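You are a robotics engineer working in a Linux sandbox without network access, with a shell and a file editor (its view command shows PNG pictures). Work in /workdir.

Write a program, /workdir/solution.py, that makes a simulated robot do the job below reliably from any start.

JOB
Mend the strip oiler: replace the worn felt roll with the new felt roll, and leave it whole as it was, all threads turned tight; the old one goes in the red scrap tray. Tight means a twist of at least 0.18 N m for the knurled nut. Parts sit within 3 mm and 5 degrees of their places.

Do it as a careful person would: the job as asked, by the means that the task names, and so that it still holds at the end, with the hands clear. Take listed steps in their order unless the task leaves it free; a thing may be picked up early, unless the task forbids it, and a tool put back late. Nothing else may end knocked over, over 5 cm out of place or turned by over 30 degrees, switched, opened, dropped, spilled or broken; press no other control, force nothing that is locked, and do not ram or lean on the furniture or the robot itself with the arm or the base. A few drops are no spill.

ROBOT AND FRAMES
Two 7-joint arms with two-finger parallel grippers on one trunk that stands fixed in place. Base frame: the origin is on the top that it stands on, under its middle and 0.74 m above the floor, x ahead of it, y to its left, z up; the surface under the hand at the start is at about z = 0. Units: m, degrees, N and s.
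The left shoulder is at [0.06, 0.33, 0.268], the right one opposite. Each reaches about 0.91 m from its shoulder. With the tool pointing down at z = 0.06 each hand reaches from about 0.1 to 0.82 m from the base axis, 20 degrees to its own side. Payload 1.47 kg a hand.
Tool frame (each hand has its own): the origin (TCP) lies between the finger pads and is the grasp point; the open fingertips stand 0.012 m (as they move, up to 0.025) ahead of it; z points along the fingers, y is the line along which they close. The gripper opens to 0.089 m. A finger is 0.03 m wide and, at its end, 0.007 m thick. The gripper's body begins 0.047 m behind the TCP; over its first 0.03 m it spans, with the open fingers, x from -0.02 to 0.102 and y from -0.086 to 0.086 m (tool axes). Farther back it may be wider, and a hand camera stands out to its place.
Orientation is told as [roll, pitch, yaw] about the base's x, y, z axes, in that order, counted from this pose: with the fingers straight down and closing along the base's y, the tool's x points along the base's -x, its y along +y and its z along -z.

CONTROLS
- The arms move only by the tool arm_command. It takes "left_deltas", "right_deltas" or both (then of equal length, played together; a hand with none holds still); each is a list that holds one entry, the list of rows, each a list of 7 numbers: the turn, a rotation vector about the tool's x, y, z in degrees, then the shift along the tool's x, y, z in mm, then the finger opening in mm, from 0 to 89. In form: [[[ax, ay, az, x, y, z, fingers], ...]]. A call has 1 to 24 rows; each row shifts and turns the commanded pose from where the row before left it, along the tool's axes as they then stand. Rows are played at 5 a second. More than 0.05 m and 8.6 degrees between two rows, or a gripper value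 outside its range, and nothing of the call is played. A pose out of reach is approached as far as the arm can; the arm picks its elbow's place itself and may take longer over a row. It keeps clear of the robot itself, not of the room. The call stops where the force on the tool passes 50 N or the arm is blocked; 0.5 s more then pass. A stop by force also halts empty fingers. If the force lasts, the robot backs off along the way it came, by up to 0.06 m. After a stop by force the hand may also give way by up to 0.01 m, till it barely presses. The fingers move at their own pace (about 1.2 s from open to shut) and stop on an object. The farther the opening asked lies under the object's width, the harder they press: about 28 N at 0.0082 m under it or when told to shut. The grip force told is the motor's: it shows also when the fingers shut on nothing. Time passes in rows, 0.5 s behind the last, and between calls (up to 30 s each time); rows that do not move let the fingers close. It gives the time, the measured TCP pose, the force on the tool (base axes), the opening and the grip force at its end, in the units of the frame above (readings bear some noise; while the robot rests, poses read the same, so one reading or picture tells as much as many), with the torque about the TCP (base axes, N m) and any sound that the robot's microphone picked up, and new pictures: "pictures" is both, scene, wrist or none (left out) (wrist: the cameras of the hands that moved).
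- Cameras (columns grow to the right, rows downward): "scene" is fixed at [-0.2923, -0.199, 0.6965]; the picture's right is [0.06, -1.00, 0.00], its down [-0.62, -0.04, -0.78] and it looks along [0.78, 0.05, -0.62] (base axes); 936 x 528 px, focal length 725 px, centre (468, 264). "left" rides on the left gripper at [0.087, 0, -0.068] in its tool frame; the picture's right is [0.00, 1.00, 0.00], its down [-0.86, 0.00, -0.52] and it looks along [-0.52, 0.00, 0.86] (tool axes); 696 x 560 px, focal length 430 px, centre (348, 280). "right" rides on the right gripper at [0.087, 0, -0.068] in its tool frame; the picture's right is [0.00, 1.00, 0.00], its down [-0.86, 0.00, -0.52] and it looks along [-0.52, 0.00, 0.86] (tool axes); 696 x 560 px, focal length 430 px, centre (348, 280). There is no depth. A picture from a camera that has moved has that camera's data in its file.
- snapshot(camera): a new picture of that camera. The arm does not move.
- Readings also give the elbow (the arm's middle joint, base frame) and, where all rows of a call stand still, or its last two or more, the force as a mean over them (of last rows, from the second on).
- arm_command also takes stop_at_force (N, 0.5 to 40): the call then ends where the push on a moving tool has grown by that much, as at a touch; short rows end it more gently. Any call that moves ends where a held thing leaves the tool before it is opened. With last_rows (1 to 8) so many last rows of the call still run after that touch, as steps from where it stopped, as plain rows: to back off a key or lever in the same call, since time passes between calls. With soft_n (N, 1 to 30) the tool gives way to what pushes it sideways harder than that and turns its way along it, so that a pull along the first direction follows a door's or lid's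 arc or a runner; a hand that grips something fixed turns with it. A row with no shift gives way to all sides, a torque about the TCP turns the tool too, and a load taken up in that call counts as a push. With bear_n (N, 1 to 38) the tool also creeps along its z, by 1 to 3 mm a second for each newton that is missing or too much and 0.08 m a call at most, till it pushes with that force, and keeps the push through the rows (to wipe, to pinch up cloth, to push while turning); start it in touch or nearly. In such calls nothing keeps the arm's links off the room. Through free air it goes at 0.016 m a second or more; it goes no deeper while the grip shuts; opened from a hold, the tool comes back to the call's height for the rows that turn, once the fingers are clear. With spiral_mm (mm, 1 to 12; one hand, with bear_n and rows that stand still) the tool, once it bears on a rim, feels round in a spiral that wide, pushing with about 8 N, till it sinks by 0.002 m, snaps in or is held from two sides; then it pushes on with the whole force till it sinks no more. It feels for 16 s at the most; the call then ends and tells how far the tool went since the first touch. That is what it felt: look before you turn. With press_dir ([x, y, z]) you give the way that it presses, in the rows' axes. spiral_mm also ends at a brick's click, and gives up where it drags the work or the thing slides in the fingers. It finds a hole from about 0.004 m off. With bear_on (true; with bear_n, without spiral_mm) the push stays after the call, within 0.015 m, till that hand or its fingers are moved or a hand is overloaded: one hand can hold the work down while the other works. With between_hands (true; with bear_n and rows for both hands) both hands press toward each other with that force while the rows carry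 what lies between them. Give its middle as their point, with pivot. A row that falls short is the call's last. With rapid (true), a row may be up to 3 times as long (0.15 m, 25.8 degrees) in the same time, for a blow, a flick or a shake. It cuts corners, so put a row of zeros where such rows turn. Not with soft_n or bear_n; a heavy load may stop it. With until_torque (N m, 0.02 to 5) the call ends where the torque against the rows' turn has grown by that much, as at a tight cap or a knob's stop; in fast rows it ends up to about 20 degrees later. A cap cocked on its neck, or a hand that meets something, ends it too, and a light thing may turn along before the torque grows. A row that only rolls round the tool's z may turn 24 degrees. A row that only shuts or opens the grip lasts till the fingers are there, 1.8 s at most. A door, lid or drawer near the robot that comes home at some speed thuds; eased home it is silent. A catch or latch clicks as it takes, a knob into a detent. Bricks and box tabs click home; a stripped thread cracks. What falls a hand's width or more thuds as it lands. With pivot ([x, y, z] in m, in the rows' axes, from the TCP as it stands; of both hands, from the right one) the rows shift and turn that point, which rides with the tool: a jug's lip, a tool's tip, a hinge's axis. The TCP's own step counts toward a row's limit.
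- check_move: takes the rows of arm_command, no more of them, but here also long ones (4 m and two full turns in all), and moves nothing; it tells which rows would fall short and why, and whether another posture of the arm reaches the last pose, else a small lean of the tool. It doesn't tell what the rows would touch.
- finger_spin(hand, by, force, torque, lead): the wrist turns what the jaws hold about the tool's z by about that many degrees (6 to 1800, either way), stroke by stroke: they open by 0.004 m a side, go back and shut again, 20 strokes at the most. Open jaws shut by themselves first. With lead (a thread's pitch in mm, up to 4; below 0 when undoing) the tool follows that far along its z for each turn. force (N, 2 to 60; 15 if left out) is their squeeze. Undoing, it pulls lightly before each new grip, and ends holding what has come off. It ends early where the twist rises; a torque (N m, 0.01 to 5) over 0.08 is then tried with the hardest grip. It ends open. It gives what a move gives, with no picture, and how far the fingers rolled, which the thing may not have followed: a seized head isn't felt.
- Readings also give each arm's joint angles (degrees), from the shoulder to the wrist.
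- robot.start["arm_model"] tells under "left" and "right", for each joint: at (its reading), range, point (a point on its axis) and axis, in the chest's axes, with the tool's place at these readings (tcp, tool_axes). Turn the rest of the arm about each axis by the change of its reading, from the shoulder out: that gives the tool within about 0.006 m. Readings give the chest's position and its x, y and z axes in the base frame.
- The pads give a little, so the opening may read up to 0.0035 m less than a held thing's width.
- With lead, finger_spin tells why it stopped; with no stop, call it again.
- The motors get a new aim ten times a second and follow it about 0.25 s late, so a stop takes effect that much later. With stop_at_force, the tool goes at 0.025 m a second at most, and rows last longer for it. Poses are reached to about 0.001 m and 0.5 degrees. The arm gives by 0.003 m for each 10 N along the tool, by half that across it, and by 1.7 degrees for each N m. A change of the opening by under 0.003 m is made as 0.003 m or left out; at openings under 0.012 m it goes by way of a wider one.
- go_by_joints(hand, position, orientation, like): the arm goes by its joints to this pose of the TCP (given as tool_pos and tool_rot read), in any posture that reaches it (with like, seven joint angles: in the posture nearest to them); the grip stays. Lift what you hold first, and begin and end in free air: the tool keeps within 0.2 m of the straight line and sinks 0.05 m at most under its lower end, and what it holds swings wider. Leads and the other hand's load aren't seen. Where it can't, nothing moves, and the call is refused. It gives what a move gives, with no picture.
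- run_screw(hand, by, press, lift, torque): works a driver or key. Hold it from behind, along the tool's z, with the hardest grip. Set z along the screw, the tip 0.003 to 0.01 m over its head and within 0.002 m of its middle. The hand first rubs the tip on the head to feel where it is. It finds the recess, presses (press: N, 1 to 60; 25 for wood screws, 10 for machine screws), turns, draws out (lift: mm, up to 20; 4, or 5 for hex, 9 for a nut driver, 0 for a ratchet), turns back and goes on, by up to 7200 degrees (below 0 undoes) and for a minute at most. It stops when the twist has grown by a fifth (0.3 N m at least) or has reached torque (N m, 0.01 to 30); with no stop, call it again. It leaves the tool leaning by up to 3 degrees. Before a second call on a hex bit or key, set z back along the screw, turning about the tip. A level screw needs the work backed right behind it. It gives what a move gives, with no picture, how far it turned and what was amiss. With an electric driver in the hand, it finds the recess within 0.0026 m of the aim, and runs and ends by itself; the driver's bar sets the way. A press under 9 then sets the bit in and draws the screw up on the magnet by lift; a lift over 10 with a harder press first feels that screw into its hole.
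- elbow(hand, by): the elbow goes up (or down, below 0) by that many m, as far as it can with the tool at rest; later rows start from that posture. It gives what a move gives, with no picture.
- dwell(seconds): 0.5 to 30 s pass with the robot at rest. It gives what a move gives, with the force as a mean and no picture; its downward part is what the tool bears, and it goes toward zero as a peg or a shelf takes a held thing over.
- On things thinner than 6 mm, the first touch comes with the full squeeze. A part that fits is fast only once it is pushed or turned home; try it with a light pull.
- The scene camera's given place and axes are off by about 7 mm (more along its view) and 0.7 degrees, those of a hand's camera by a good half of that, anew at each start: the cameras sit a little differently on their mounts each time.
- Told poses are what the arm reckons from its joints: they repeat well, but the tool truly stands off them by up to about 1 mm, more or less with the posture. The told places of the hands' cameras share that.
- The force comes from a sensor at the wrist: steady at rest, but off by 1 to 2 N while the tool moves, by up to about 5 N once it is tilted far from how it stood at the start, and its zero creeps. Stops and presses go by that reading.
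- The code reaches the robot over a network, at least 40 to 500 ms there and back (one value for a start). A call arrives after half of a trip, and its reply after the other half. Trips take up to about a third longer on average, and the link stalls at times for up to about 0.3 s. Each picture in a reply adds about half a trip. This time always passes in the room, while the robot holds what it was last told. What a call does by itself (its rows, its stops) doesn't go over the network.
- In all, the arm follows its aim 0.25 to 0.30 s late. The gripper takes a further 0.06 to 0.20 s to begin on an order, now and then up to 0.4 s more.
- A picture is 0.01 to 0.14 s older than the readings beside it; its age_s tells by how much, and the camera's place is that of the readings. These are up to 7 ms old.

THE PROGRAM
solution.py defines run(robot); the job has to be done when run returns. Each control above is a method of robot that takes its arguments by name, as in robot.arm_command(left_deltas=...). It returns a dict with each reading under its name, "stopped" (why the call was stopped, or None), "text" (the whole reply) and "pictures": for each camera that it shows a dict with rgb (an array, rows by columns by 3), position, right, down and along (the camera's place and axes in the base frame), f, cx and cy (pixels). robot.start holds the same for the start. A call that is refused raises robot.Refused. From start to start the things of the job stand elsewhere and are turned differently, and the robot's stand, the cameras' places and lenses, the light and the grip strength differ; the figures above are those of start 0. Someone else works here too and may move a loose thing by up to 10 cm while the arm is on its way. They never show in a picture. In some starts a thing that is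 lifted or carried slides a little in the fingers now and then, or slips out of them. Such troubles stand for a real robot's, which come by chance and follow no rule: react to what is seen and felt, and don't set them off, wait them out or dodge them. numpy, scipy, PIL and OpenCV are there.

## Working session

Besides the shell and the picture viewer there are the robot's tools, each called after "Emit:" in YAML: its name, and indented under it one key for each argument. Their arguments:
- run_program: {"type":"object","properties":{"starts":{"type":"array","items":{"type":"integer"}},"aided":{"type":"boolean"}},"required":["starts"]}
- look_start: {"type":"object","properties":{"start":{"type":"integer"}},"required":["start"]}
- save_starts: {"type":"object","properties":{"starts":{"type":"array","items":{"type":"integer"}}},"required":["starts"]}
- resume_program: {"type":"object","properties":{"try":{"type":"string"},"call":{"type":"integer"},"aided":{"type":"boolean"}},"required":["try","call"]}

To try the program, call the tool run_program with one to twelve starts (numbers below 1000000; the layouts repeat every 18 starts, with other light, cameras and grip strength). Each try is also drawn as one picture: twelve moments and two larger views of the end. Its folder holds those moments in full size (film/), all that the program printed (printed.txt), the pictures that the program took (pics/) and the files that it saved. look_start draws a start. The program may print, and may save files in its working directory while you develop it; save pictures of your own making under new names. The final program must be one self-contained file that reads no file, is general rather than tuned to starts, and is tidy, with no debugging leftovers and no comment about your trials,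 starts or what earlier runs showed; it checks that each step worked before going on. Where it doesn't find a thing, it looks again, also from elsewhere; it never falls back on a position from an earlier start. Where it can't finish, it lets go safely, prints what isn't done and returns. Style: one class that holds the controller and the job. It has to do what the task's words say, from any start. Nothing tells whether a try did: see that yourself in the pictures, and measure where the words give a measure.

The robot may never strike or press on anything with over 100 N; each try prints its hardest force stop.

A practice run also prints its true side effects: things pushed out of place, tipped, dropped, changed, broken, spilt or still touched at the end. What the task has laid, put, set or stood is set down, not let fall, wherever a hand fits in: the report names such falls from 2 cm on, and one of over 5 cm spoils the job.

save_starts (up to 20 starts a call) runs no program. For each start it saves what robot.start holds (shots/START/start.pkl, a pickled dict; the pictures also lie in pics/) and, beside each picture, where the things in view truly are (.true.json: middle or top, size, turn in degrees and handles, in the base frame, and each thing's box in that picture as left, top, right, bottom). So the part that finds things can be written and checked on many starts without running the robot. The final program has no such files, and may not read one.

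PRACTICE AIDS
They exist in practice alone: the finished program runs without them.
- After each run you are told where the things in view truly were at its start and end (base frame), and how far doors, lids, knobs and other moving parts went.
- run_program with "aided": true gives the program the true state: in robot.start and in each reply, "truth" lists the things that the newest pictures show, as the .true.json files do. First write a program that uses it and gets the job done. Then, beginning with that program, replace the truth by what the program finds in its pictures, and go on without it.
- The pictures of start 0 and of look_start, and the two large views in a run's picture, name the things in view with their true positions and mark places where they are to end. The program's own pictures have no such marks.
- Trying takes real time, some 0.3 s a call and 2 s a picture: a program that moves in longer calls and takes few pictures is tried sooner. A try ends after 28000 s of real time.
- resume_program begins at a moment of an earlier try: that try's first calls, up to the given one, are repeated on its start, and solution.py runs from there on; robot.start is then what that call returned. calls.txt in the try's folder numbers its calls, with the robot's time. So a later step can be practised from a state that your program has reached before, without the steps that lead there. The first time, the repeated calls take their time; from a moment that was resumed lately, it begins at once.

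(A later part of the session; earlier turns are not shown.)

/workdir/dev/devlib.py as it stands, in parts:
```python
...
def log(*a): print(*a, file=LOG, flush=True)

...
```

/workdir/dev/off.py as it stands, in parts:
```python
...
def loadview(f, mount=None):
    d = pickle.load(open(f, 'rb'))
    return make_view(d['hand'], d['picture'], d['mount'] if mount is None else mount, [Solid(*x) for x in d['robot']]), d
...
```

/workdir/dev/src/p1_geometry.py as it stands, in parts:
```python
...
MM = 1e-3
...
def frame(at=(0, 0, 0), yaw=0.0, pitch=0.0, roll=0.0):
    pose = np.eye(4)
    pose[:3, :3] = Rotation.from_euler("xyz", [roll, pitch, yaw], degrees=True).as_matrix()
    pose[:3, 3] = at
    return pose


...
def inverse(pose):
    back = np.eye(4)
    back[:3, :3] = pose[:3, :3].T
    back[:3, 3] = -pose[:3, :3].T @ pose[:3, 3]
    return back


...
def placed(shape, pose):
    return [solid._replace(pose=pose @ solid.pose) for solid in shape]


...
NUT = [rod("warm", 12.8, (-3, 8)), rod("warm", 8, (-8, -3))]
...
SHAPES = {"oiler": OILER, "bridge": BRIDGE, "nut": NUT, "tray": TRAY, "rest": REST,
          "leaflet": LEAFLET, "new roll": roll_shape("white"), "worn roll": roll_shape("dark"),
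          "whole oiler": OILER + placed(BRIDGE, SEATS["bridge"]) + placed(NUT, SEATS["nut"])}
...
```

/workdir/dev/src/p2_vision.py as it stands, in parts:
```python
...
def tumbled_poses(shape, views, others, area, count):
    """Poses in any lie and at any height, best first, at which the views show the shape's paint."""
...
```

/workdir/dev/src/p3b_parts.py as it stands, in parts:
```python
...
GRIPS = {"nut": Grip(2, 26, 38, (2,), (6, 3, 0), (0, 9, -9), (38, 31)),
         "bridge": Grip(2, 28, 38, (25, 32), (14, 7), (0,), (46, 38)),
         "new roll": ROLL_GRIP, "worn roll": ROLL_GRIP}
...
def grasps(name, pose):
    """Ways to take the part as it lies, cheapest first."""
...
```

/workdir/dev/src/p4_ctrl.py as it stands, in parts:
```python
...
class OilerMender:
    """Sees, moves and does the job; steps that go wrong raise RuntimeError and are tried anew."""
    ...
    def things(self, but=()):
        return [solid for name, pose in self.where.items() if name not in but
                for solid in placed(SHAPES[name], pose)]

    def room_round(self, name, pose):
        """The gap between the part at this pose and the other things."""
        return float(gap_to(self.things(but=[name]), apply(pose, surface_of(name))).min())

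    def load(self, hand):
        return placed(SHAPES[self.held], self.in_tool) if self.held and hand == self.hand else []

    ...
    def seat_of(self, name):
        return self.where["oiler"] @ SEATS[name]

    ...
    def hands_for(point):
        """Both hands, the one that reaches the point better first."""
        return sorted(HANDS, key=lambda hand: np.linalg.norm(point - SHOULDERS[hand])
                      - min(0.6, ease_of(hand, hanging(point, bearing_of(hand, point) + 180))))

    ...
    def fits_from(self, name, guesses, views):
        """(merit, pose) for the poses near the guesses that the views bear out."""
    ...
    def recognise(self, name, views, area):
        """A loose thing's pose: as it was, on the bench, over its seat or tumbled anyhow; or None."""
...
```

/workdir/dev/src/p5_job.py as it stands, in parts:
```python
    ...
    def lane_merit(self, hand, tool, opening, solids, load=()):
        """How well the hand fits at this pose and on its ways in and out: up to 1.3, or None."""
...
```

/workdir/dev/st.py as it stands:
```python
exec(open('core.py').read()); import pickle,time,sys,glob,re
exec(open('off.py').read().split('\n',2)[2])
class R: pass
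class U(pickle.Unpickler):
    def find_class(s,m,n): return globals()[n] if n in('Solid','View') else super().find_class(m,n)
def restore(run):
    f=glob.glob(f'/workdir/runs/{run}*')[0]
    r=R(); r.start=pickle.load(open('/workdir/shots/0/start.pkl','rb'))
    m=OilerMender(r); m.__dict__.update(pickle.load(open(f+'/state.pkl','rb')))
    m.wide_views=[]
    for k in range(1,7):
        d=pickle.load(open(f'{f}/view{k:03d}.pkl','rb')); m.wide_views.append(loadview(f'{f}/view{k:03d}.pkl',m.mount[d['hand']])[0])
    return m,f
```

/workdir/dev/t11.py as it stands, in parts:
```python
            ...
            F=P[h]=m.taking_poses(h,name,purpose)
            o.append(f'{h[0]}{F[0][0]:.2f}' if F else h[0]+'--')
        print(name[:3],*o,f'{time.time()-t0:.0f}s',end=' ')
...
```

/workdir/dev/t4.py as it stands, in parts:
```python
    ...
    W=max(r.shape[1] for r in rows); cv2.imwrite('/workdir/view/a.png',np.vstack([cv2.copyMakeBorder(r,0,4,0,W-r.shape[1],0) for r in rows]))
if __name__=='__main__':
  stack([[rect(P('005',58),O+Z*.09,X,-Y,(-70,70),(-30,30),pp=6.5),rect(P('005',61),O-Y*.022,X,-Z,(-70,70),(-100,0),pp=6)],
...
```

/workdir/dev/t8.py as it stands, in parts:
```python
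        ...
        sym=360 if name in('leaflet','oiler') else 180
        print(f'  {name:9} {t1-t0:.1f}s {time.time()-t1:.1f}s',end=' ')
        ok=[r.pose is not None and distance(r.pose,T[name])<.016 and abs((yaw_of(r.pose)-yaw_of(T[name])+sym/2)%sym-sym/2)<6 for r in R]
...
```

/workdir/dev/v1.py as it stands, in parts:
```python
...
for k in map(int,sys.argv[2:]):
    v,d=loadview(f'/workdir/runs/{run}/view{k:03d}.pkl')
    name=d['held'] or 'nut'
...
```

```bash
cd /workdir/dev; cat > t22.py <<'E'
# replay the locate calls of a run:  t22.py run [only-after-slip]
exec(open('st.py').read())
def blocks(run):
    out=[]; cur=None; prev=''
    for l in open(f'/workdir/runs/{run}/log.txt'):
        if l.startswith('!!'): prev=l
        if l.startswith('>> locate'): cur=[l[10:].strip(),[],'slipped' in prev]; out.append(cur); prev=''; fitted=False
        elif cur and ' view ' in l:
            if fitted: cur=[cur[0],[],cur[2]]; out.append(cur); fitted=False
            cur[1].append(int(l.split()[-1]))
        elif cur and l.startswith('      fit'): fitted=True
        elif l.startswith('>>'): cur=None
    return [b for b in out if b[1]]
def replay(run,name,ks):
    r=R(); r.start=pickle.load(open('/workdir/shots/0/start.pkl','rb')); m=OilerMender(r)
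    V=[loadview(f'/workdir/runs/{run}/view{k:03d}.pkl') for k in ks]; m.where=dict(V[0][1]['where'])
    at=m.where[name][:3,3]; return m,[v for v,d in V],[(x-.18,x+.18) for x in at[:2]]
def show(name,p): return 'None' if p is None else f'{(p[:3,3]*1e3).round(1)} axis {p[:3,GRIPS[name].axis].round(2)}'
if __name__=='__main__':
  for run in sys.argv[1:]:
    for name,ks,slip in blocks(run):
        if name=='tray': continue
        m,V,area=replay(run,name,ks); t0=time.time()
        p=m.recognise(name,V,area); t1=time.time()
        F=m.fits_from(name,tumbled_poses(SHAPES[name],V,m.things(but=[name]),area,6),V); F.sort(key=lambda x:-x[0])
        me=max([x for x,_ in m.fits_from(name,[p],V)],default=0) if p is not None else 0
        print(run[:3],run[9:],name,ks[0],'S'*slip,show(name,p),f'{me:.2f} {t1-t0:.1f}s | T',f'{F[0][0]:.2f} '+show(name,F[0][1]) if F else None,f'{time.time()-t1:.1f}s')
E
python t22.py 024_start18 024_start21 023_start26 2>&1 | head -40
```

```text
024 18 new roll 20  [255.6  55.   17.9] axis [0.65 0.76 0.  ] 0.79 1.6s | T 0.67 [255.4  54.8  17.9] axis [-0.65 -0.76 -0.  ] 1.7s
024 18 bridge 27  [ 343.6 -427.     5. ] axis [0. 0. 1.] 0.88 1.3s | T 0.78 [ 343.7 -427.     5.4] axis [0. 0. 1.] 1.6s
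024 18 nut 34  [ 344.3 -267.7    8. ] axis [0. 0. 1.] 0.85 1.9s | T 0.64 [ 344.  -265.7   12.9] axis [ 0.15 -0.62 -0.77] 2.2s
024 18 nut 39 S [ 287.5 -262.2    8. ] axis [-0.  0. -1.] 0.75 1.7s | T 0.71 [ 287.8 -262.1    8.9] axis [ 0.01 -0.08 -1.  ] 2.2s
024 18 nut 43 S [ 284.6 -267.6    8. ] axis [-0.  0. -1.] 0.76 1.9s | T 0.60 [ 284.7 -267.4    4. ] axis [ 0.02 -0.06  1.  ] 2.2s
024 18 nut 50  [ 347.4 -310.6   12.7] axis [-0.7   0.71  0.  ] 0.84 1.5s | T 0.79 [ 347.4 -310.7   13.3] axis [-0.69  0.72 -0.03] 2.3s
024 18 nut 53  [ 347.4 -310.9   12.7] axis [-0.7   0.71 -0.  ] 0.86 1.5s | T 0.77 [ 347.4 -310.9   12.8] axis [-0.69  0.72  0.01] 2.3s
024 18 nut 58 S [ 306.9 -199.6    8. ] axis [ 0. -0. -1.] 0.76 1.3s | T 0.51 [ 307.3 -199.6    3.8] axis [-0.04 -0.    1.  ] 2.3s
024 18 nut 65  [ 343.7 -273.2   12.7] axis [-0.71  0.7   0.  ] 0.86 2.0s | T 0.85 [ 343.7 -273.2   13.4] axis [-0.72  0.69  0.03] 2.4s
024 18 nut 68  [ 343.9 -273.5   12.7] axis [-0.7   0.71 -0.  ] 0.86 2.0s | T 0.78 [ 343.8 -273.6   13.1] axis [-0.71  0.7   0.02] 2.3s
024 18 nut 72 S [ 338.2 -279.5   12.7] axis [-0.73  0.68  0.  ] 0.79 2.0s | T 0.79 [ 338.3 -279.6   13.8] axis [-0.73  0.69 -0.04] 2.4s
024 18 nut 79  [ 344.2 -268.8    8. ] axis [-0.  0. -1.] 0.76 2.0s | T 0.46 [ 344.9 -265.8    7.3] axis [-0.14 -0.98 -0.15] 2.3s
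024 18 nut 82  [ 344.1 -268.7    8. ] axis [-0. -0. -1.] 0.76 1.9s | T 0.53 [ 346.  -268.6    7.9] axis [-0.74 -0.08 -0.67] 2.3s
024 18 nut 89  [ 349.3 -308.4   12.7] axis [-0.71  0.71  0.  ] 0.85 1.6s | T 0.76 [ 349.2 -308.4   13. ] axis [-0.71  0.7   0.02] 2.4s
024 21 new roll 20  [ 498.4 -203.6   17.9] axis [-0.96  0.27  0.  ] 0.74 1.7s | T None 1.7s
024 21 bridge 27  [207.  -61.2   5. ] axis [0. 0. 1.] 0.84 1.3s | T 0.74 [207.  -61.4   4.1] axis [-0. -0.  1.] 1.7s
024 21 nut 34  [ 328.  -162.6    8. ] axis [0. 0. 1.] 0.75 1.6s | T 0.51 [ 328.3 -164.5   12.7] axis [-0.17  0.61 -0.78] 2.4s
024 21 nut 39 S [430.9 -65.2  20.5] axis [ 0.07  0.64 -0.76] 0.64 3.1s | T 0.64 [430.9 -65.2  20.5] axis [ 0.07  0.64 -0.76] 2.3s
024 21 nut 42  [431.6 -64.6  16.2] axis [-0.16  0.31  0.94] 0.55 3.6s | T 0.56 [432.3 -64.   21.6] axis [-0.59  0.12 -0.8 ] 2.3s
024 21 nut 45  [431.  -63.2  19.5] axis [ 0.12 -0.06 -0.99] 0.66 3.6s | T 0.50 [432.9 -62.6  19. ] axis [-0.68 -0.33 -0.66] 2.3s
024 21 nut 49  [430.9 -63.4  19.7] axis [ 0.18 -0.07 -0.98] 0.67 3.6s | T 0.47 [431.5 -64.5  18. ] axis [-0.28  0.82  0.49] 2.4s
024 21 nut 53  [431.5 -63.4  20. ] axis [ 0.14  0.01 -0.99] 0.68 3.7s | T 0.46 [431.7 -64.5  18.9] axis [-0.27  0.83  0.49] 2.3s
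024 21 nut 57  [431.3 -63.2  19.9] axis [ 0.03 -0.04 -1.  ] 0.71 1.5s | T 0.51 [431.8 -64.5  18.4] axis [-0.17  0.86  0.47] 2.3s
024 21 nut 61  [431.5 -63.3  19.9] axis [ 0.03 -0.04 -1.  ] 0.71 1.6s | T 0.51 [429.6 -60.9  22.8] axis [ 0.75 -0.66 -0.05] 2.3s
023 26 nut 12 S [ 444. -169.  116.] axis [0. 0. 1.] 0.78 1.4s | T None 2.3s
023 26 bridge 19 S [ 348.7 -286.2   20.5] axis [-0.72  0.67 -0.16] 0.92 1.4s | T 0.81 [ 348.7 -286.1   20.7] axis [-0.72  0.68 -0.14] 1.6s
023 26 bridge 26  [ 350.3 -415.1    5. ] axis [0. 0. 1.] 0.87 1.3s | T 0.78 [ 350.2 -415.2    4.8] axis [0. 0. 1.] 1.6s
023 26 new roll 32  [190.8 -38.5  22.8] axis [-0.95 -0.26  0.19] 0.72 2.5s | T 0.66 [190.8 -38.5  22.8] axis [-0.95 -0.26  0.19] 1.7s
023 26 bridge 39  [ 350.2 -415.2    5. ] axis [0. 0. 1.] 0.88 1.3s | T 0.78 [ 350.2 -415.3    4.6] axis [0. 0. 1.] 1.6s
023 26 nut 46  [ 350.6 -220.5    8. ] axis [0. 0. 1.] 0.87 1.8s | T 0.70 [ 350.5 -220.5    7.2] axis [ 0.02 -0.09  1.  ] 2.4s
023 26 nut 53  [ 443.8 -169.   108. ] axis [0. 0. 1.] 0.70 1.7s | T None 1.0s
023 26 nut 56  [ 443.7 -168.9  108. ] axis [0. 0. 1.] 0.68 3.1s | T None 1.8s
023 26 nut 59  [ 443.7 -169.3  108. ] axis [0. 0. 1.] 0.68 2.5s | T None 1.2s
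023 26 nut 62  [ 443.8 -167.4  111.8] axis [-0.37 -0.15  0.91] 0.67 1.7s | T None 1.4s
023 26 nut 65  [ 443.8 -168.8  109.6] axis [-0.03 -0.02  1.  ] 0.72 2.7s | T None 1.4s
023 26 nut 68  [ 443.8 -168.9  110.2] axis [-0.01 -0.03  1.  ] 0.73 2.5s | T None 1.2s
023 26 nut 71  [ 443.8 -169.1  110.7] axis [-0.04 -0.02  1.  ] 0.73 2.4s | T None 1.0s
023 26 nut 74  [ 444.  -169.1  113. ] axis [-0.04 -0.01  1.  ] 0.77 1.6s | T None 1.4s
```

```bash
cd /workdir/dev; cat > t23.py <<'E'
# graspability of a dropped nut round the oiler
exec(open('st.py').read())
i=int(sys.argv[1]); r=R(); r.start=pickle.load(open(f'/workdir/shots/{i}/start.pkl','rb'))
m=OilerMender(r); V,T=load(i); m.where={k:T[k] for k in('oiler','bridge')}; m.where['new roll']=m.seat_of('new roll'); h=m.hands_for(T['oiler'][:3,3])[0]
for y in (0,10,20,30,37,45,64,70,80):
    row=''
    for x in (0,10,20,30,40,50,60,74,80,88,104,110):
        pose=None
        for lev in ((.012,) if x<=90 and y<=50 else (0,)):
            p=T['oiler']@frame((x*MM,y*MM,lev+.008),roll=180)
            if m.room_round('nut',p)>-.0005: pose=p
        if pose is None: row+='   . '; continue
        sol=m.things(but=['nut']); best=None
        for g in grasps('nut',pose):
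            me=m.lane_merit(h,g.tool,g.opening,sol,placed(NUT,inverse(g.tool)@pose))
            if me is not None and me>.3+.0008/.008: best=g.cost; break
        row+=' --- ' if best is None else f'{best:4.1f} '
    print(y,row,flush=True)
E
time python t23.py 0
```

```text
0    .    .    .    .    .    .    .  0.8  0.5  0.3  0.5  0.1 
10    .    .    .    .    .    .    .  ---  1.0  0.6  0.5  0.5 
20    .    .    .    .    .    .    .  1.1    .  0.6  0.7  0.5 
30  ---  ---  ---    .    .    .    .    .    .    .  0.5  0.1 
37  1.2  1.6  1.6  1.6  1.1  ---    .  0.5  0.5    .  0.5  0.1 
45  1.1  1.1  1.1  1.1  0.7  0.9  0.9    .  0.3    .  0.2  0.1 
64  0.8  1.2  0.9  0.8  0.8  0.8  0.8  0.8  0.4  0.4  0.2  0.1 
70  0.8  0.8  0.8  0.8  0.4  0.4  0.4  0.4  0.4  0.4  0.2  0.1 
80  0.4  0.4  0.4  0.4  0.4  0.4  0.4  0.1  0.1  0.1  0.1  0.1 
real	2m6.098s
user	2m5.990s
sys	0m0.132s
```

```bash
cd /workdir/dev; ls; ls src; wc -l src/*; cat build.sh
```

```text
base.py
build.sh
cal0.npy
col.pkl
collect.py
core.py
devlib.py
devrun.py
ed.py
exp.py
mont.py
mont2.py
o1.txt
o2.txt
off.py
slips.py
src
src_021
src_023
src_024
st.py
sum.sh
t1.py
t10.py
t11.py
t12.py
t13.py
t14.py
t15.py
t16.py
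t17.py
t18.py
t19.py
t2.py
t20.py
t21.py
t22.py
t23.py
t3.py
t4.py
t5.py
t6.py
t7.py
t8.py
t9.py
tile.py
util.py
v1.py
p1_geometry.py
p2_vision.py
p3_motion.py
p3b_parts.py
p4_ctrl.py
p5_job.py
p6_run.py
  315 src/p1_geometry.py
  268 src/p2_vision.py
   71 src/p3_motion.py
  116 src/p3b_parts.py
  412 src/p4_ctrl.py
  325 src/p5_job.py
    4 src/p6_run.py
 1511 total
cd /workdir/dev
cat src/p1_geometry.py src/p2_vision.py src/p3_motion.py src/p3b_parts.py src/p4_ctrl.py src/p5_job.py > core.py
cat core.py devlib.py ${1:-devrun.py} > ../solution.py
python -m py_compile ../solution.py
```

```bash
cd /workdir/dev; cat src/p1_geometry.py src/p2_vision.py
```

```text
"""Mend the strip oiler: change its felt roll and close it up again.

Every thing of the job is modelled as a few blocks and rods. The same models serve to find the
things in the hand cameras' pictures and to keep the hands clear of them.
"""
from collections import namedtuple
from functools import lru_cache
from itertools import product

import cv2
import numpy as np
from scipy.optimize import least_squares
from scipy.spatial.transform import Rotation

MM = 1e-3
UP = np.array([0.0, 0.0, 1.0])


# ---------------------------------------------------------------------------------------------
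# Poses (4 x 4 matrices; metres and degrees)
# ---------------------------------------------------------------------------------------------

def frame(at=(0, 0, 0), yaw=0.0, pitch=0.0, roll=0.0):
    pose = np.eye(4)
    pose[:3, :3] = Rotation.from_euler("xyz", [roll, pitch, yaw], degrees=True).as_matrix()
    pose[:3, 3] = at
    return pose


def nudge(shift, rotvec):
    pose = np.eye(4)
    pose[:3, :3] = cv2.Rodrigues(np.array(rotvec, float))[0]
    pose[:3, 3] = shift
    return pose


def turned(pose, axis, degrees):
    """The pose turned about an axis (in base axes) through its own origin."""
    result = pose.copy()
    result[:3, :3] = cv2.Rodrigues(np.radians(degrees) * unit(np.array(axis, float)))[0] @ pose[:3, :3]
    return result


def inverse(pose):
    back = np.eye(4)
    back[:3, :3] = pose[:3, :3].T
    back[:3, 3] = -pose[:3, :3].T @ pose[:3, 3]
    return back


def apply(pose, points):
    return np.asarray(points) @ pose[:3, :3].T + pose[:3, 3]


def shifted(pose, by):
    moved = pose.copy()
    moved[:3, 3] += by
    return moved


def unit(vectors):
    return vectors / np.maximum(np.linalg.norm(vectors, axis=-1, keepdims=True), 1e-12)


def angle(a, b):
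    return float(np.degrees(np.arccos(np.clip(np.dot(unit(a), unit(b)), -1, 1))))


def distance(a, b):
    return float(np.linalg.norm(a[:3, 3] - b[:3, 3]))


def turn_between(a, b):
    return float(np.degrees(Rotation.from_matrix(a[:3, :3].T @ b[:3, :3]).magnitude()))


def yaw_of(pose):
    return float(np.degrees(np.arctan2(pose[1, 0], pose[0, 0])))


DOWN = np.diag([-1.0, 1.0, -1.0, 1.0])


def hanging(at, yaw):
    """Tool pose with the fingers straight down and the camera looking toward yaw."""
    return frame(at, yaw) @ DOWN


# ---------------------------------------------------------------------------------------------
# Shapes (given in mm)
# ---------------------------------------------------------------------------------------------

Solid = namedtuple("Solid", "paint round pose half")


def block(paint, x, y, z):
    low, high = np.sort(np.array([x, y, z], float), axis=1).T * MM
    return Solid(paint, False, frame((low + high) / 2), (high - low) / 2)


def rod(paint, radius, span, at=(0, 0), lying=False):
    """A cylinder along z through (x, y) = at, or lying along x through (y, z) = at."""
    middle = sum(span) / 2
    centre = (middle, *at) if lying else (*at, middle)
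    half = np.array([radius, radius, abs(span[1] - span[0]) / 2]) * MM
    return Solid(paint, True, frame(np.array(centre) * MM, pitch=90 if lying else 0), half)


def placed(shape, pose):
    return [solid._replace(pose=pose @ solid.pose) for solid in shape]


def roll_shape(felt):
    return [rod(felt, 18, (-27, 27), lying=True), rod(felt, 15.7, (-30, 30), lying=True),
            *[rod("warm", 11.8, (30 * a, 31.8 * a), lying=True) for a in (-1, 1)],
            rod("steel", 4.8, (-42, 42), lying=True)]


# The oiler's own axes: x along the bridge toward the stud, z up from the bench.
OILER = [block("green", (-90, 90), (-50, 50), (0, 12)),
         block("white", (-40, 40), (-46, -30), (12, 12.4)),
         rod("trim", 18, (-29.5, 29.5), (0, 33), lying=True),
         rod("steel", 4, (90, 108), (-50, 0)),
         rod("steel", 4, (90, 114), (50, 0)),
         *[rod("steel", 6, (12, 18), (78 * a, 38 * b)) for a in (-1, 1) for b in (-1, 1)],
         *[block("green", (33 * a, 60 * a), (-22, 22), (12, 64)) for a in (-1, 1)],
         *[block("green", (43.5 * a, 60 * a), (-22, 22), (64, 90)) for a in (-1, 1)],
         *[block("green", (33 * a, 43.5 * a), (5.3 * b, 22 * b), (64, 90))
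           for a in (-1, 1) for b in (-1, 1)]]
BRIDGE = [block("warm", (-62, 62), (-20, 20), (-5, 5)), rod("warm", 14, (5, 43))]
NUT = [rod("warm", 12.8, (-3, 8)), rod("warm", 8, (-8, -3))]
TRAY = [block("red", (-75, 75), (-55, 55), (0, 4)),
        *[block("red", (70 * a, 75 * a), (-55, 55), (0, 30)) for a in (-1, 1)],
        *[block("red", (-75, 75), (50 * a, 55 * a), (0, 30)) for a in (-1, 1)]]
REST = [block("brown", (-55, 55), (-30, 30), (0, 6)),
        *[block("brown", (32 * a, 44 * a), (-16, 16), (6, 34)) for a in (-1, 1)]]
LEAFLET = [*placed([block("paper", (-210, 210), (0, 3), (0, 305))], frame((0, -0.0965, 0), roll=-30)),
           block("paper", (-210, 210), (-94, 96), (0, 3)),
           *placed([block("trim", (-125, 125), (3, 90), (60, 200))], frame((0, -0.0965, 0), roll=-30))]
TRUNK = [rod("robot", 58, (0, 120)), rod("robot", 28, (120, 900), (-20, 0)),
         block("robot", (-120, 50), (-35, 35), (50, 120)),
         *[rod("robot", 65, (0, 330), (60, 330 * a)) for a in (-1, 1)]]

SEATS = {"bridge": frame((0, 0, 0.095)), "nut": frame((0.05, 0, 0.108)),
         "new roll": frame((0, 0, 0.069)), "worn roll": frame((0, 0, 0.069))}
SHAPES = {"oiler": OILER, "bridge": BRIDGE, "nut": NUT, "tray": TRAY, "rest": REST,
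          "leaflet": LEAFLET, "new roll": roll_shape("white"), "worn roll": roll_shape("dark"),
          "whole oiler": OILER + placed(BRIDGE, SEATS["bridge"]) + placed(NUT, SEATS["nut"])}


def gap_to(solids, points):
    """Signed distance from each point to the nearest of the solids."""
    gap = np.full(points.shape[:-1], np.inf)
    for solid in solids:
        local = np.abs(apply(inverse(solid.pose), points))
        if solid.round:
            local = np.stack([np.hypot(local[..., 0], local[..., 1]), local[..., 2]], -1)
        beyond = local - (solid.half[1:] if solid.round else solid.half)
        gap = np.minimum(gap, np.linalg.norm(np.maximum(beyond, 0), axis=-1)
                         + np.minimum(beyond.max(-1), 0))
    return gap


def ray_entry(solid, eye, points):
    """How far along each ray from eye (0) to a point (1) it enters the solid; inf for a miss."""
    back = inverse(solid.pose)
    start = apply(back, eye)
    way = apply(back, points) - start
    way = np.where(np.abs(way) < 1e-12, 1e-12, way)
    a, b = (-solid.half - start) / way, (solid.half - start) / way
    near, far = np.minimum(a, b).max(1), np.maximum(a, b).min(1)
    if solid.round:
        square = (way[:, :2] ** 2).sum(1)
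        middle = -(way[:, :2] @ start[:2]) / square
        spread = middle ** 2 - (start[:2] @ start[:2] - solid.half[0] ** 2) / square
        near = np.where(spread > 0, np.maximum(near, middle - np.sqrt(np.abs(spread))), np.inf)
        far = np.minimum(far, middle + np.sqrt(np.abs(spread)))
    return np.where((near < far) & (far > 0), near, np.inf)


def in_sight(solids, eye, points, slack=0.0):
    """Which points none of the solids hides from eye; slack is a share of the ray's length."""
    seen = np.ones(len(points), bool)
    for solid in solids:
        seen &= ray_entry(solid, eye, points) > 1 - slack
    return seen


def outline(solid, eye, spacing):
    """Points on the solid's outline as seen from eye, and the outline's direction at each."""
    x, y, z = local = apply(inverse(solid.pose), eye)
    half = solid.half
    points, ways = [np.zeros((0, 3))], [np.zeros((0, 3))]

    def add_line(through, axis):
        count = int(2 * half[axis] / spacing)
        way = np.eye(3)[axis]
        places = (np.arange(count) - (count - 1) / 2) * spacing
        points.append(through + places[:, None] * way)
        ways.append(np.tile(way, (count, 1)))

    if solid.round:
        radius = half[0]
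        bearings = np.linspace(0, 2 * np.pi, max(12, int(2 * np.pi * radius / spacing)), endpoint=False)
        ring = np.stack([np.cos(bearings), np.sin(bearings), 0 * bearings], 1)
        for end in (-1, 1):
            rim = ring[(ring @ local > radius) != (end * z > half[2])]
            points.append(rim * radius + end * half[2] * UP)
            ways.append(np.cross(UP, rim))
        if np.hypot(x, y) > radius:
            for side in (-1, 1):
                bearing = np.arctan2(y, x) + side * np.arccos(radius / np.hypot(x, y))
                add_line(radius * np.array([np.cos(bearing), np.sin(bearing), 0]), 2)
    else:
        for axis, sign_a, sign_b in product(range(3), (-1, 1), (-1, 1)):
            a, b = (axis + 1) % 3, (axis + 2) % 3
            if (sign_a * local[a] > half[a]) != (sign_b * local[b] > half[b]):
                corner = np.zeros(3)
                corner[[a, b]] = sign_a * half[a], sign_b * half[b]
                add_line(corner, axis)
    return apply(solid.pose, np.vstack(points)), np.vstack(ways) @ solid.pose[:3, :3].T


def skin(solids, spacing):
    """Points spread over the solids' surfaces, with their outward normals."""
    points, normals = [], []
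    for solid in solids:
        ticks = [np.linspace(-1, 1, max(2, int(np.ceil(2 * half / spacing)) + 1)) for half in solid.half]
        cube = np.array(list(product(*ticks)))
        cube = cube[np.abs(cube).max(1) > 0.999]
        normal = np.where(np.abs(cube) > 0.999, cube, 0)
        if solid.round:
            cube[:, :2] = unit(cube[:, :2]) * np.abs(cube[:, :2]).max(1, keepdims=True)
            normal[:, :2] = cube[:, :2] * np.any(normal[:, :2], axis=1, keepdims=True)
        points.append(apply(solid.pose, cube * solid.half))
        normals.append(unit(normal) @ solid.pose[:3, :3].T)
    return np.vstack(points), np.vstack(normals)


# ---------------------------------------------------------------------------------------------
# The robot's own shape and reach
# ---------------------------------------------------------------------------------------------

SHOULDERS = {"left": np.array([0.06, 0.33, 0.268]), "right": np.array([0.06, -0.33, 0.268])}
UPPER_ARM, FOREARM, WRIST_BACK, WRIST_ASIDE = 0.298, 0.351, 0.247, 0.076
CAMERA_AT, CAMERA_ALONG = np.array([0.087, 0, -0.068]), np.array([-0.5175, 0, 0.8557])


def fingertip(opening):
    """How far the fingertips stand ahead of the TCP at this opening (both in mm)."""
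    return float(np.sqrt(55 ** 2 - (opening / 2 - 9) ** 2)) - 30


def hand_shape(opening):
    """The fingers, gripper body and camera in the tool's frame at this opening (mm)."""
    tip, pad = fingertip(opening), opening / 2
    shape = [block("robot", (-22, 22), (-52, 52), (-47, -80)),
             block("robot", (-32, 32), (-50, 50), (-80, -150)),
             block("robot", (-56, -30), (-20, 20), (-80, -126)),
             block("robot", (30, 116), (-17, 17), (-72, -104)),
             block("robot", (76, 104), (-17, 17), (-54, -72)),
             rod("robot", 42, (-150, -290))]
    knuckle = 72 + (opening - 46) / 3
    for side in (-1, 1):
        def span(inner, outer):
            return side * inner, side * outer
        shape += [block("robot", (-16, 16), span(pad, pad + 7.5), (tip, tip - 40)),
                  block("robot", (-8, 8), span(pad, pad + 15), (tip - 11, tip - 40)),
                  block("robot", (-16, 16), span(pad + 1, pad + 21), (tip - 40, tip - 62)),
                  block("robot", (-8, 8), span(pad + 1, pad + 37), (tip - 54, tip - 70)),
                  block("robot", (-8, 8), span(50, knuckle), (tip - 66, tip - 90))]
    return shape


def arm_posture(hand, tool):
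    """Wrist and elbow places with the elbow up, and the wrist's distance from the shoulder."""
    shoulder, along = SHOULDERS[hand], tool[:3, 2]
    wrist = tool[:3, 3] - WRIST_BACK * along
    outward = (wrist - shoulder) * [1, 1, 0]
    wrist = wrist - WRIST_ASIDE * unit(outward - (outward @ along) * along)
    span = float(np.linalg.norm(wrist - shoulder))
    toward = (wrist - shoulder) / span
    ahead = (span ** 2 + UPPER_ARM ** 2 - FOREARM ** 2) / (2 * span)
    rise = np.sqrt(max(UPPER_ARM ** 2 - ahead ** 2, 0))
    aloft = unit(np.cross(toward, np.cross(UP, outward)))
    return wrist, shoulder + ahead * toward + rise * aloft, span


def bearing_of(hand, point):
    x, y, _ = point - SHOULDERS[hand]
    return float(np.degrees(np.arctan2(y, x)))


def heading_and_lean(tool):
    """Split a tool's orientation into its yaw and its lean (a rotation vector after the yaw)."""
    x, y, z, w = Rotation.from_matrix((tool @ DOWN)[:3, :3]).as_quat()
    yaw = float(np.degrees(2 * np.arctan2(z, w)))
    return yaw, Rotation.from_matrix((frame(yaw=-yaw) @ tool @ DOWN)[:3, :3]).as_rotvec()


def wrist_turn(hand, tool):
    """The tool's yaw counted from the arm's bearing; the last joint ends near 0 and 360."""
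    return (heading_and_lean(tool)[0] - bearing_of(hand, tool[:3, 3])) % 360


def reach_ease(hand, tool):
    """1 where the arm reaches this pose with room to spare, 0 at its limits, below 0 beyond."""
    span = arm_posture(hand, tool)[2]
    return min(1.0, (span - 0.15) / 0.06, (0.625 - span) / 0.10)


def ease_of(hand, tool):
    """Like reach_ease, with the last joint's range counted too."""
    turn = wrist_turn(hand, tool)
    return min(reach_ease(hand, tool), (min(turn, 360 - turn) - 12) / 40)


# ---------------------------------------------------------------------------------------------
# Pictures
# ---------------------------------------------------------------------------------------------

# told: the camera's pose as the robot gives it; pose: the same, corrected for its mount.
View = namedtuple("View", "hand told pose focal centre colour paints robot")
Fit = namedtuple("Fit", "pose support count")
NO_FIT = Fit(None, 0.0, 0)
OUTLINED = ("warm", "red", "brown", "white", "paper", "green", "dark")

# How far a fit may shift (m) and turn (degrees) a thing along and about x, y and z.
STANDING = (0.02, 0.02, 0, 0, 0, 15)
FREE = (0.02, 0.02, 0.02, 15, 15, 15)
SHIFTING = (0.02, 0.02, 0, 0, 0, 0)
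FIXED = (0, 0, 0, 0, 0, 0)


def ramp(values, zero, one):
    return np.clip((values - zero) / (one - zero), 0, 1)


def bench_colour(rgb):
    """The commonest grey-green of the picture, which serves as its white balance."""
    pixels = cv2.resize(rgb, None, fx=1 / 8, fy=1 / 8, interpolation=cv2.INTER_AREA).reshape(-1, 3) + 1.0
    pixels = pixels[(pixels[:, 1] > 30) & (pixels[:, 1] < 185)]
    red, green, blue = np.log(pixels).T
    tint, warmth = green - (red + blue) / 2, red - blue
    counts, tints, warmths = np.histogram2d(tint, warmth, (30, 40), ((0.01, 0.31), (-0.3, 0.5)))
    counts = cv2.GaussianBlur(counts, (0, 0), 1.2)
    # Paper under a green cast is told from the bench by the still greener bench beside it.
    merit = counts[:16] - 3 * counts[9:25]
    i, j = np.unravel_index(merit.argmax(), merit.shape)
    near = (np.abs(tint - tints[i] - 0.005) < 0.025) & (np.abs(warmth - warmths[j] - 0.01) < 0.06)
    return np.median(pixels[near], axis=0) if near.sum() > 20 else np.array([86.0, 90.0, 79.0])


def paints_of(colour):
    """For each kind of surface, how much each pixel looks like it (0 to 1)."""
    red, light, blue = np.moveaxis(np.log(cv2.GaussianBlur(colour, (0, 0), 0.9) + 0.03), -1, 0)
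    red, blue = red - light, blue - light
    plain = ramp(red, 0.04, 0.08) * ramp(red, 0.30, 0.22) * ramp(blue, -0.20, -0.11)
    white = np.maximum(plain * ramp(light, -0.35, -0.05), ramp(light, 0.5, 0.65) * ramp(blue, -0.2, -0.11))
    warm = ramp(blue, -0.32, -0.50) * ramp(red, 0.0, 0.08) * ramp(red + blue, 0.45, 0.2)
    glaring_brass = ramp(light, 0.45, 0.6) * ramp(blue, -0.08, -0.16)
    return {"warm": np.maximum(warm, glaring_brass),
            "red": ramp(red, 0.50, 0.72) * ramp(red + blue, 0.25, 0.5),
            "brown": ramp(red, 0.18, 0.26) * ramp(red, 0.55, 0.45) * ramp(blue, -0.1, -0.18)
            * ramp(blue, -0.58, -0.44),
            "white": white,
            "paper": cv2.morphologyEx(cv2.blur(white, (5, 5)), cv2.MORPH_CLOSE, np.ones((61, 61), np.uint8)),
            "dark": plain * ramp(light, 0.0, -0.25),
            "green": ramp(red, -0.08, -0.17),
            "bench": ramp(np.hypot(red, blue), 0.10, 0.06) * ramp(light, -1.1, -0.8) * ramp(light, 0.65, 0.5)}


def make_view(hand, picture, mount, robot):
    told = np.eye(4)
    axes = np.column_stack([picture[axis] for axis in ("right", "down", "along")])
    told[:3, :3] = Rotation.from_matrix(axes).as_matrix()
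    told[:3, 3] = picture["position"]
    colour = (picture["rgb"] / bench_colour(picture["rgb"])).astype(np.float32)
    return View(hand, told, told @ mount, picture["f"], np.array([picture["cx"], picture["cy"]]) - 0.5,
                colour, paints_of(colour), robot)


def project(view, points):
    local = apply(inverse(view.pose), points)
    return view.centre + view.focal * local[..., :2] / np.maximum(local[..., 2:], 1e-3)


def pixel_rays(view, pixels):
    """A point on each pixel's line of sight, at unit depth."""
    return apply(view.pose, np.column_stack([(pixels - view.centre) / view.focal, np.ones(len(pixels))]))


def sample(image, pixels):
    pixels = np.clip(pixels, -100, 3000).astype(np.float32)
    return cv2.remap(image, pixels[..., 0], pixels[..., 1], cv2.INTER_LINEAR)


def uncovered(view, solids):
    """The part of the picture (1) that neither the robot nor the solids cover."""
    mask = np.ones(view.colour.shape[:2], np.uint8)
    for solid in [*view.robot, *solids]:
        points = skin([solid], max(solid.half.max() / 3, 0.01))[0]
        points = points[apply(inverse(view.pose), points)[:, 2] > 0.02]
        if len(points) > 2:
            cv2.fillConvexPoly(mask, cv2.convexHull(project(view, points).round().astype(np.int32)), 0)
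    return cv2.erode(mask, np.ones((5, 5), np.uint8)).astype(np.float32)


def grid(area, cell):
    xs, ys = (np.arange(low, high, cell) for low, high in area)
    return np.stack([*np.meshgrid(xs, ys), np.zeros((len(ys), len(xs)))], -1)


def paint_at(views, masks, paint, points):
    """What each view shows of a paint at the points; nan where it doesn't show them."""
    layers = []
    for view, mask in zip(views, masks):
        pixels = project(view, points)
        layers.append(np.where(sample(mask, pixels) > 0.9, sample(view.paints[paint], pixels), np.nan))
    return np.ma.masked_invalid(layers)


def likely_poses(shape, lie, views, masks, area, cell, count):
    """Poses, best first, at which the shape's level cuts (paint, height) agree with the views.

    The shape keeps its lie on the bench, and is shifted over the area and turned about the vertical.
    """
    rest, cuts = lie
    solids = placed(shape, rest)
    cells = grid(area, cell)
    size = max(np.linalg.norm(solid.pose[:2, 3]) + np.linalg.norm(solid.half) for solid in solids)
    rim = max(2 * cell, 0.15 * size)
    radius = int((size + 2 * rim) / cell) + 1
    patch = grid([(-radius * cell, (radius + 0.5) * cell)] * 2, cell)
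    maps, kernels = [], []
    for paint, height in cuts:
        shown = paint_at(views, masks, paint, cells + height * UP)
        agreed = (shown.mean(0) + shown.min(0)) / 2 * (1 - 0.6 / np.maximum(shown.count(0), 1))
        maps.append(agreed.filled(0).astype(np.float32))
        gap = gap_to([solid for solid in solids if solid.paint == paint], patch + height * UP)
        inside = (gap < cell / 2).astype(np.uint8)
        away = cv2.distanceTransform(1 - inside, cv2.DIST_L2, 3) * cell
        around = (away > rim) & (away < 2 * rim)
        kernels.append((inside / max(inside.sum(), 1) - 0.7 * around / max(around.sum(), 1)).astype(np.float32))
    yaws = np.arange(0, 360, 10)
    scores = np.ones((len(yaws), *cells.shape[:2]), np.float32)
    for score, yaw in zip(scores, yaws):
        turn = cv2.getRotationMatrix2D((radius, radius), -float(yaw), 1)
        for shown, kernel in zip(maps, kernels):
            match = cv2.filter2D(shown, -1, cv2.warpAffine(kernel, turn, kernel.shape),
                                 borderType=cv2.BORDER_CONSTANT)
            score *= np.maximum(match, 0.01) ** (1 / len(cuts))
    found = []
    for _ in range(count):
        k, i, j = np.unravel_index(scores.argmax(), scores.shape)
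        if scores[k, i, j] < 0.08:
            break
        found.append((float(scores[k, i, j]), frame(cells[i, j], yaws[k]) @ rest))
        alike = np.abs((yaws - yaws[k] + 180) % 360 - 180) < 25
        near = np.linalg.norm(cells - cells[i, j], axis=-1) < 0.4 * size
        scores[alike[:, None, None] & near] = -1
    return found


def tumbled_poses(shape, views, others, area, count):
    """Poses in any lie and at any height, best first, at which the views show the shape's paint."""
    paint, dice = shape[0].paint, np.random.default_rng(0)
    alike = [solid for solid in others if solid.paint in (paint, "paper", "trim")]
    # The paint speaks for a place, its lack against it; what may be hidden there says nothing.
    maps = [np.maximum(view.paints[paint] * uncovered(view, alike), 0.5 - 0.5 * uncovered(view, others)) - 0.5
            for view in views]

    def agreement(points):
        return sum(sample(shown, project(view, points)) for view, shown in zip(views, maps))

    layers = np.stack([grid(area, 0.005) + height * UP for height in np.arange(0.005, 0.14, 0.005)])
    filled = np.stack([cv2.blur(agreement(layer), (5, 5)) for layer in layers])
    places = layers.reshape(-1, 3)[np.argsort(-filled.ravel())[:400:10]]
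    turns = Rotation.from_quat(dice.normal(size=(len(places), 4))).as_matrix()
    points, each = dice.choice(skin(shape, 0.004)[0], 120), np.arange(len(places))
    for spread in np.geomspace(1, 0.04, 16):
        steps = spread * dice.normal(size=(len(places), 30, 6)) * np.linspace(0, 1, 30)[:, None]
        spins = Rotation.from_rotvec(steps[..., 3:].reshape(-1, 3)).as_matrix().reshape(-1, 30, 3, 3)
        turns, places = spins @ turns[:, None], places[:, None] + 0.02 * steps[..., :3]
        moved = points @ np.swapaxes(turns, -1, -2) + places[:, :, None]
        scores = agreement(moved.reshape(-1, *points.shape)).mean(1).reshape(-1, 30)
        turns, places = turns[each, scores.argmax(1)], places[each, scores.argmax(1)]
    return [nudge(places[k], Rotation.from_matrix(turns[k]).as_rotvec()) for k in np.argsort(-scores.max(1))[:count]]


def outline_matches(view, shape, pose, others, reach):
    """Pair points of the thing's outline with the edges within reach pixels of them.

    Gives the points (in the thing's axes), the edges' pixels and normals, and how many points
    should be in sight.
    """
    eye, solids = view.pose[:3, 3], placed(shape, pose)
    spacing = max(5 * np.linalg.norm(pose[:3, 3] - eye) / view.focal, 0.0015)
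    parts = [(index, *outline(solid, eye, spacing)) for index, solid in enumerate(solids)
             if solid.paint in OUTLINED]
    owner = np.concatenate([np.full(len(points), index) for index, points, _ in parts])
    points, ways = (np.vstack([part[k] for part in parts]) for k in (1, 2))
    outward = unit(np.cross(points - eye, ways))
    centres = np.array([solid.pose[:3, 3] for solid in solids])[owner]
    outward *= np.sign(((points - centres) * outward).sum(1))[:, None]
    pixels = project(view, points)
    normals = unit(project(view, points + MM * outward) - pixels)
    size = np.array(view.colour.shape[1::-1])
    keep = np.all((pixels > 8) & (pixels < size - 8), axis=1) & (apply(inverse(view.pose), points)[:, 2] > 0.03)
    owner, points, pixels, normals = owner[keep], points[keep], pixels[keep], normals[keep]
    if len(points):
        # An edge shows only where the thing's paint lies inside it and something else behind it.
        scene = [*solids, *others, *view.robot]
        paints = np.array([solid.paint for solid in scene])
        depth = apply(inverse(view.pose), points)[:, 2]
        inner, outer = (np.array([ray_entry(solid, eye, rays) for solid in scene])
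                        for rays in (pixel_rays(view, pixels + side * 3 * normals) for side in (-1, 1)))
        behind = np.isinf(outer.min(0)) | ((paints[outer.argmin(0)] != paints[owner])
                                           & (outer.min(0) > depth - 0.006))
        keep = (inner.argmin(0) == owner) & np.isfinite(inner.min(0)) & behind
        owner, points, pixels, normals = owner[keep], points[keep], pixels[keep], normals[keep]
    if not len(points):
        return points, pixels, normals, 0

    steps = np.arange(-reach - 4, reach + 4.01, 0.5)
    lines = pixels[:, None] + steps[:, None] * normals[:, None]
    likeness = np.zeros(lines.shape[:2], np.float32)
    for paint in set(paints[owner]):
        likeness[paints[owner] == paint] = sample(view.paints[paint], lines[paints[owner] == paint])
    likeness = cv2.blur(likeness, (3, 1))
    drop = likeness[:, 3:-13] - likeness[:, 13:-3]
    aside = 0.8 * normals[:, None, ::-1] * [1, -1]
    colours = sum(sample(view.colour, lines + side * aside) for side in (-1, 0, 1))
    slope = np.linalg.norm(colours[:, 10:-6] - colours[:, 6:-10], axis=-1)
    slope /= slope.max(1, keepdims=True) + 1e-6
    best = (drop * (0.5 + 0.5 * slope) * (1 - 0.3 * (steps[8:-8] / reach) ** 2)).argmax(1)
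    rows = np.arange(len(best))[:, None]
    window = colours[rows, best[:, None] + np.arange(3, 14)]
    change = window[:, -1] - window[:, 0]
    weight = np.maximum((np.diff(window, axis=1) * change[:, None]).sum(-1), 0) ** 2
    offset = steps[best + 8] + (weight * np.arange(-2.25, 2.3, 0.5)).sum(1) / (weight.sum(1) + 1e-9)
    found = drop[rows[:, 0], best] > 0.3
    return (apply(inverse(pose), points[found]), (pixels + offset[:, None] * normals)[found],
            normals[found], len(points))


def fit(shape, pose, views, others, freedom=STANDING, reaches=(14, 7, 3), axes=np.eye(3), with_mount=False):
    """Move the thing until its outline lies on the pictures' edges.

    The freedom counts along the given axes. With with_mount, the mount of the camera that took
    the views is fitted too and given as well.
    """
    scale = np.array([*freedom[:3], *np.radians(freedom[3:]), *[0.005] * 3, *[0.01] * 3])
    loose = scale * np.repeat([1, with_mount], 6) > 0
    guess, first_mount = np.zeros(loose.sum()), inverse(views[0].told) @ views[0].pose

    def unpack(values):
        full = np.zeros(12)
        full[loose] = values * scale[loose]
        mount = first_mount @ nudge(full[6:9], full[9:])
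        moved = [view._replace(pose=view.told @ mount) for view in views] if with_mount else views
        own = pose[:3, :3].T @ axes
        return pose @ nudge(own @ full[:3], own @ full[3:6]), moved, mount

    def misses(values):
        thing, moved, _ = unpack(values)
        return np.concatenate([((project(view, apply(thing, points)) - pixels) * normals).sum(1)
                               for view, (points, pixels, normals, _) in zip(moved, matches)])

    def costs(values, usual):
        miss = misses(values) / usual
        return np.concatenate([usual * np.sign(miss) * np.sqrt(np.log1p(miss ** 2)), values])

    for reach in reaches:
        thing, moved, _ = unpack(guess)
        matches = [outline_matches(view, shape, thing, others, reach) for view in moved]
        if sum(len(match[0]) for match in matches) < 8:
            return (NO_FIT, first_mount) if with_mount else NO_FIT
        guess = least_squares(costs, guess, args=(reach / 5,), max_nfev=12).x
    thing, _, mount = unpack(guess)
    count = sum(match[3] for match in matches)
    result = Fit(thing, float((np.abs(misses(guess)) < reaches[-1] / 2).sum() / count), count)
    return (result, mount) if with_mount else result
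```

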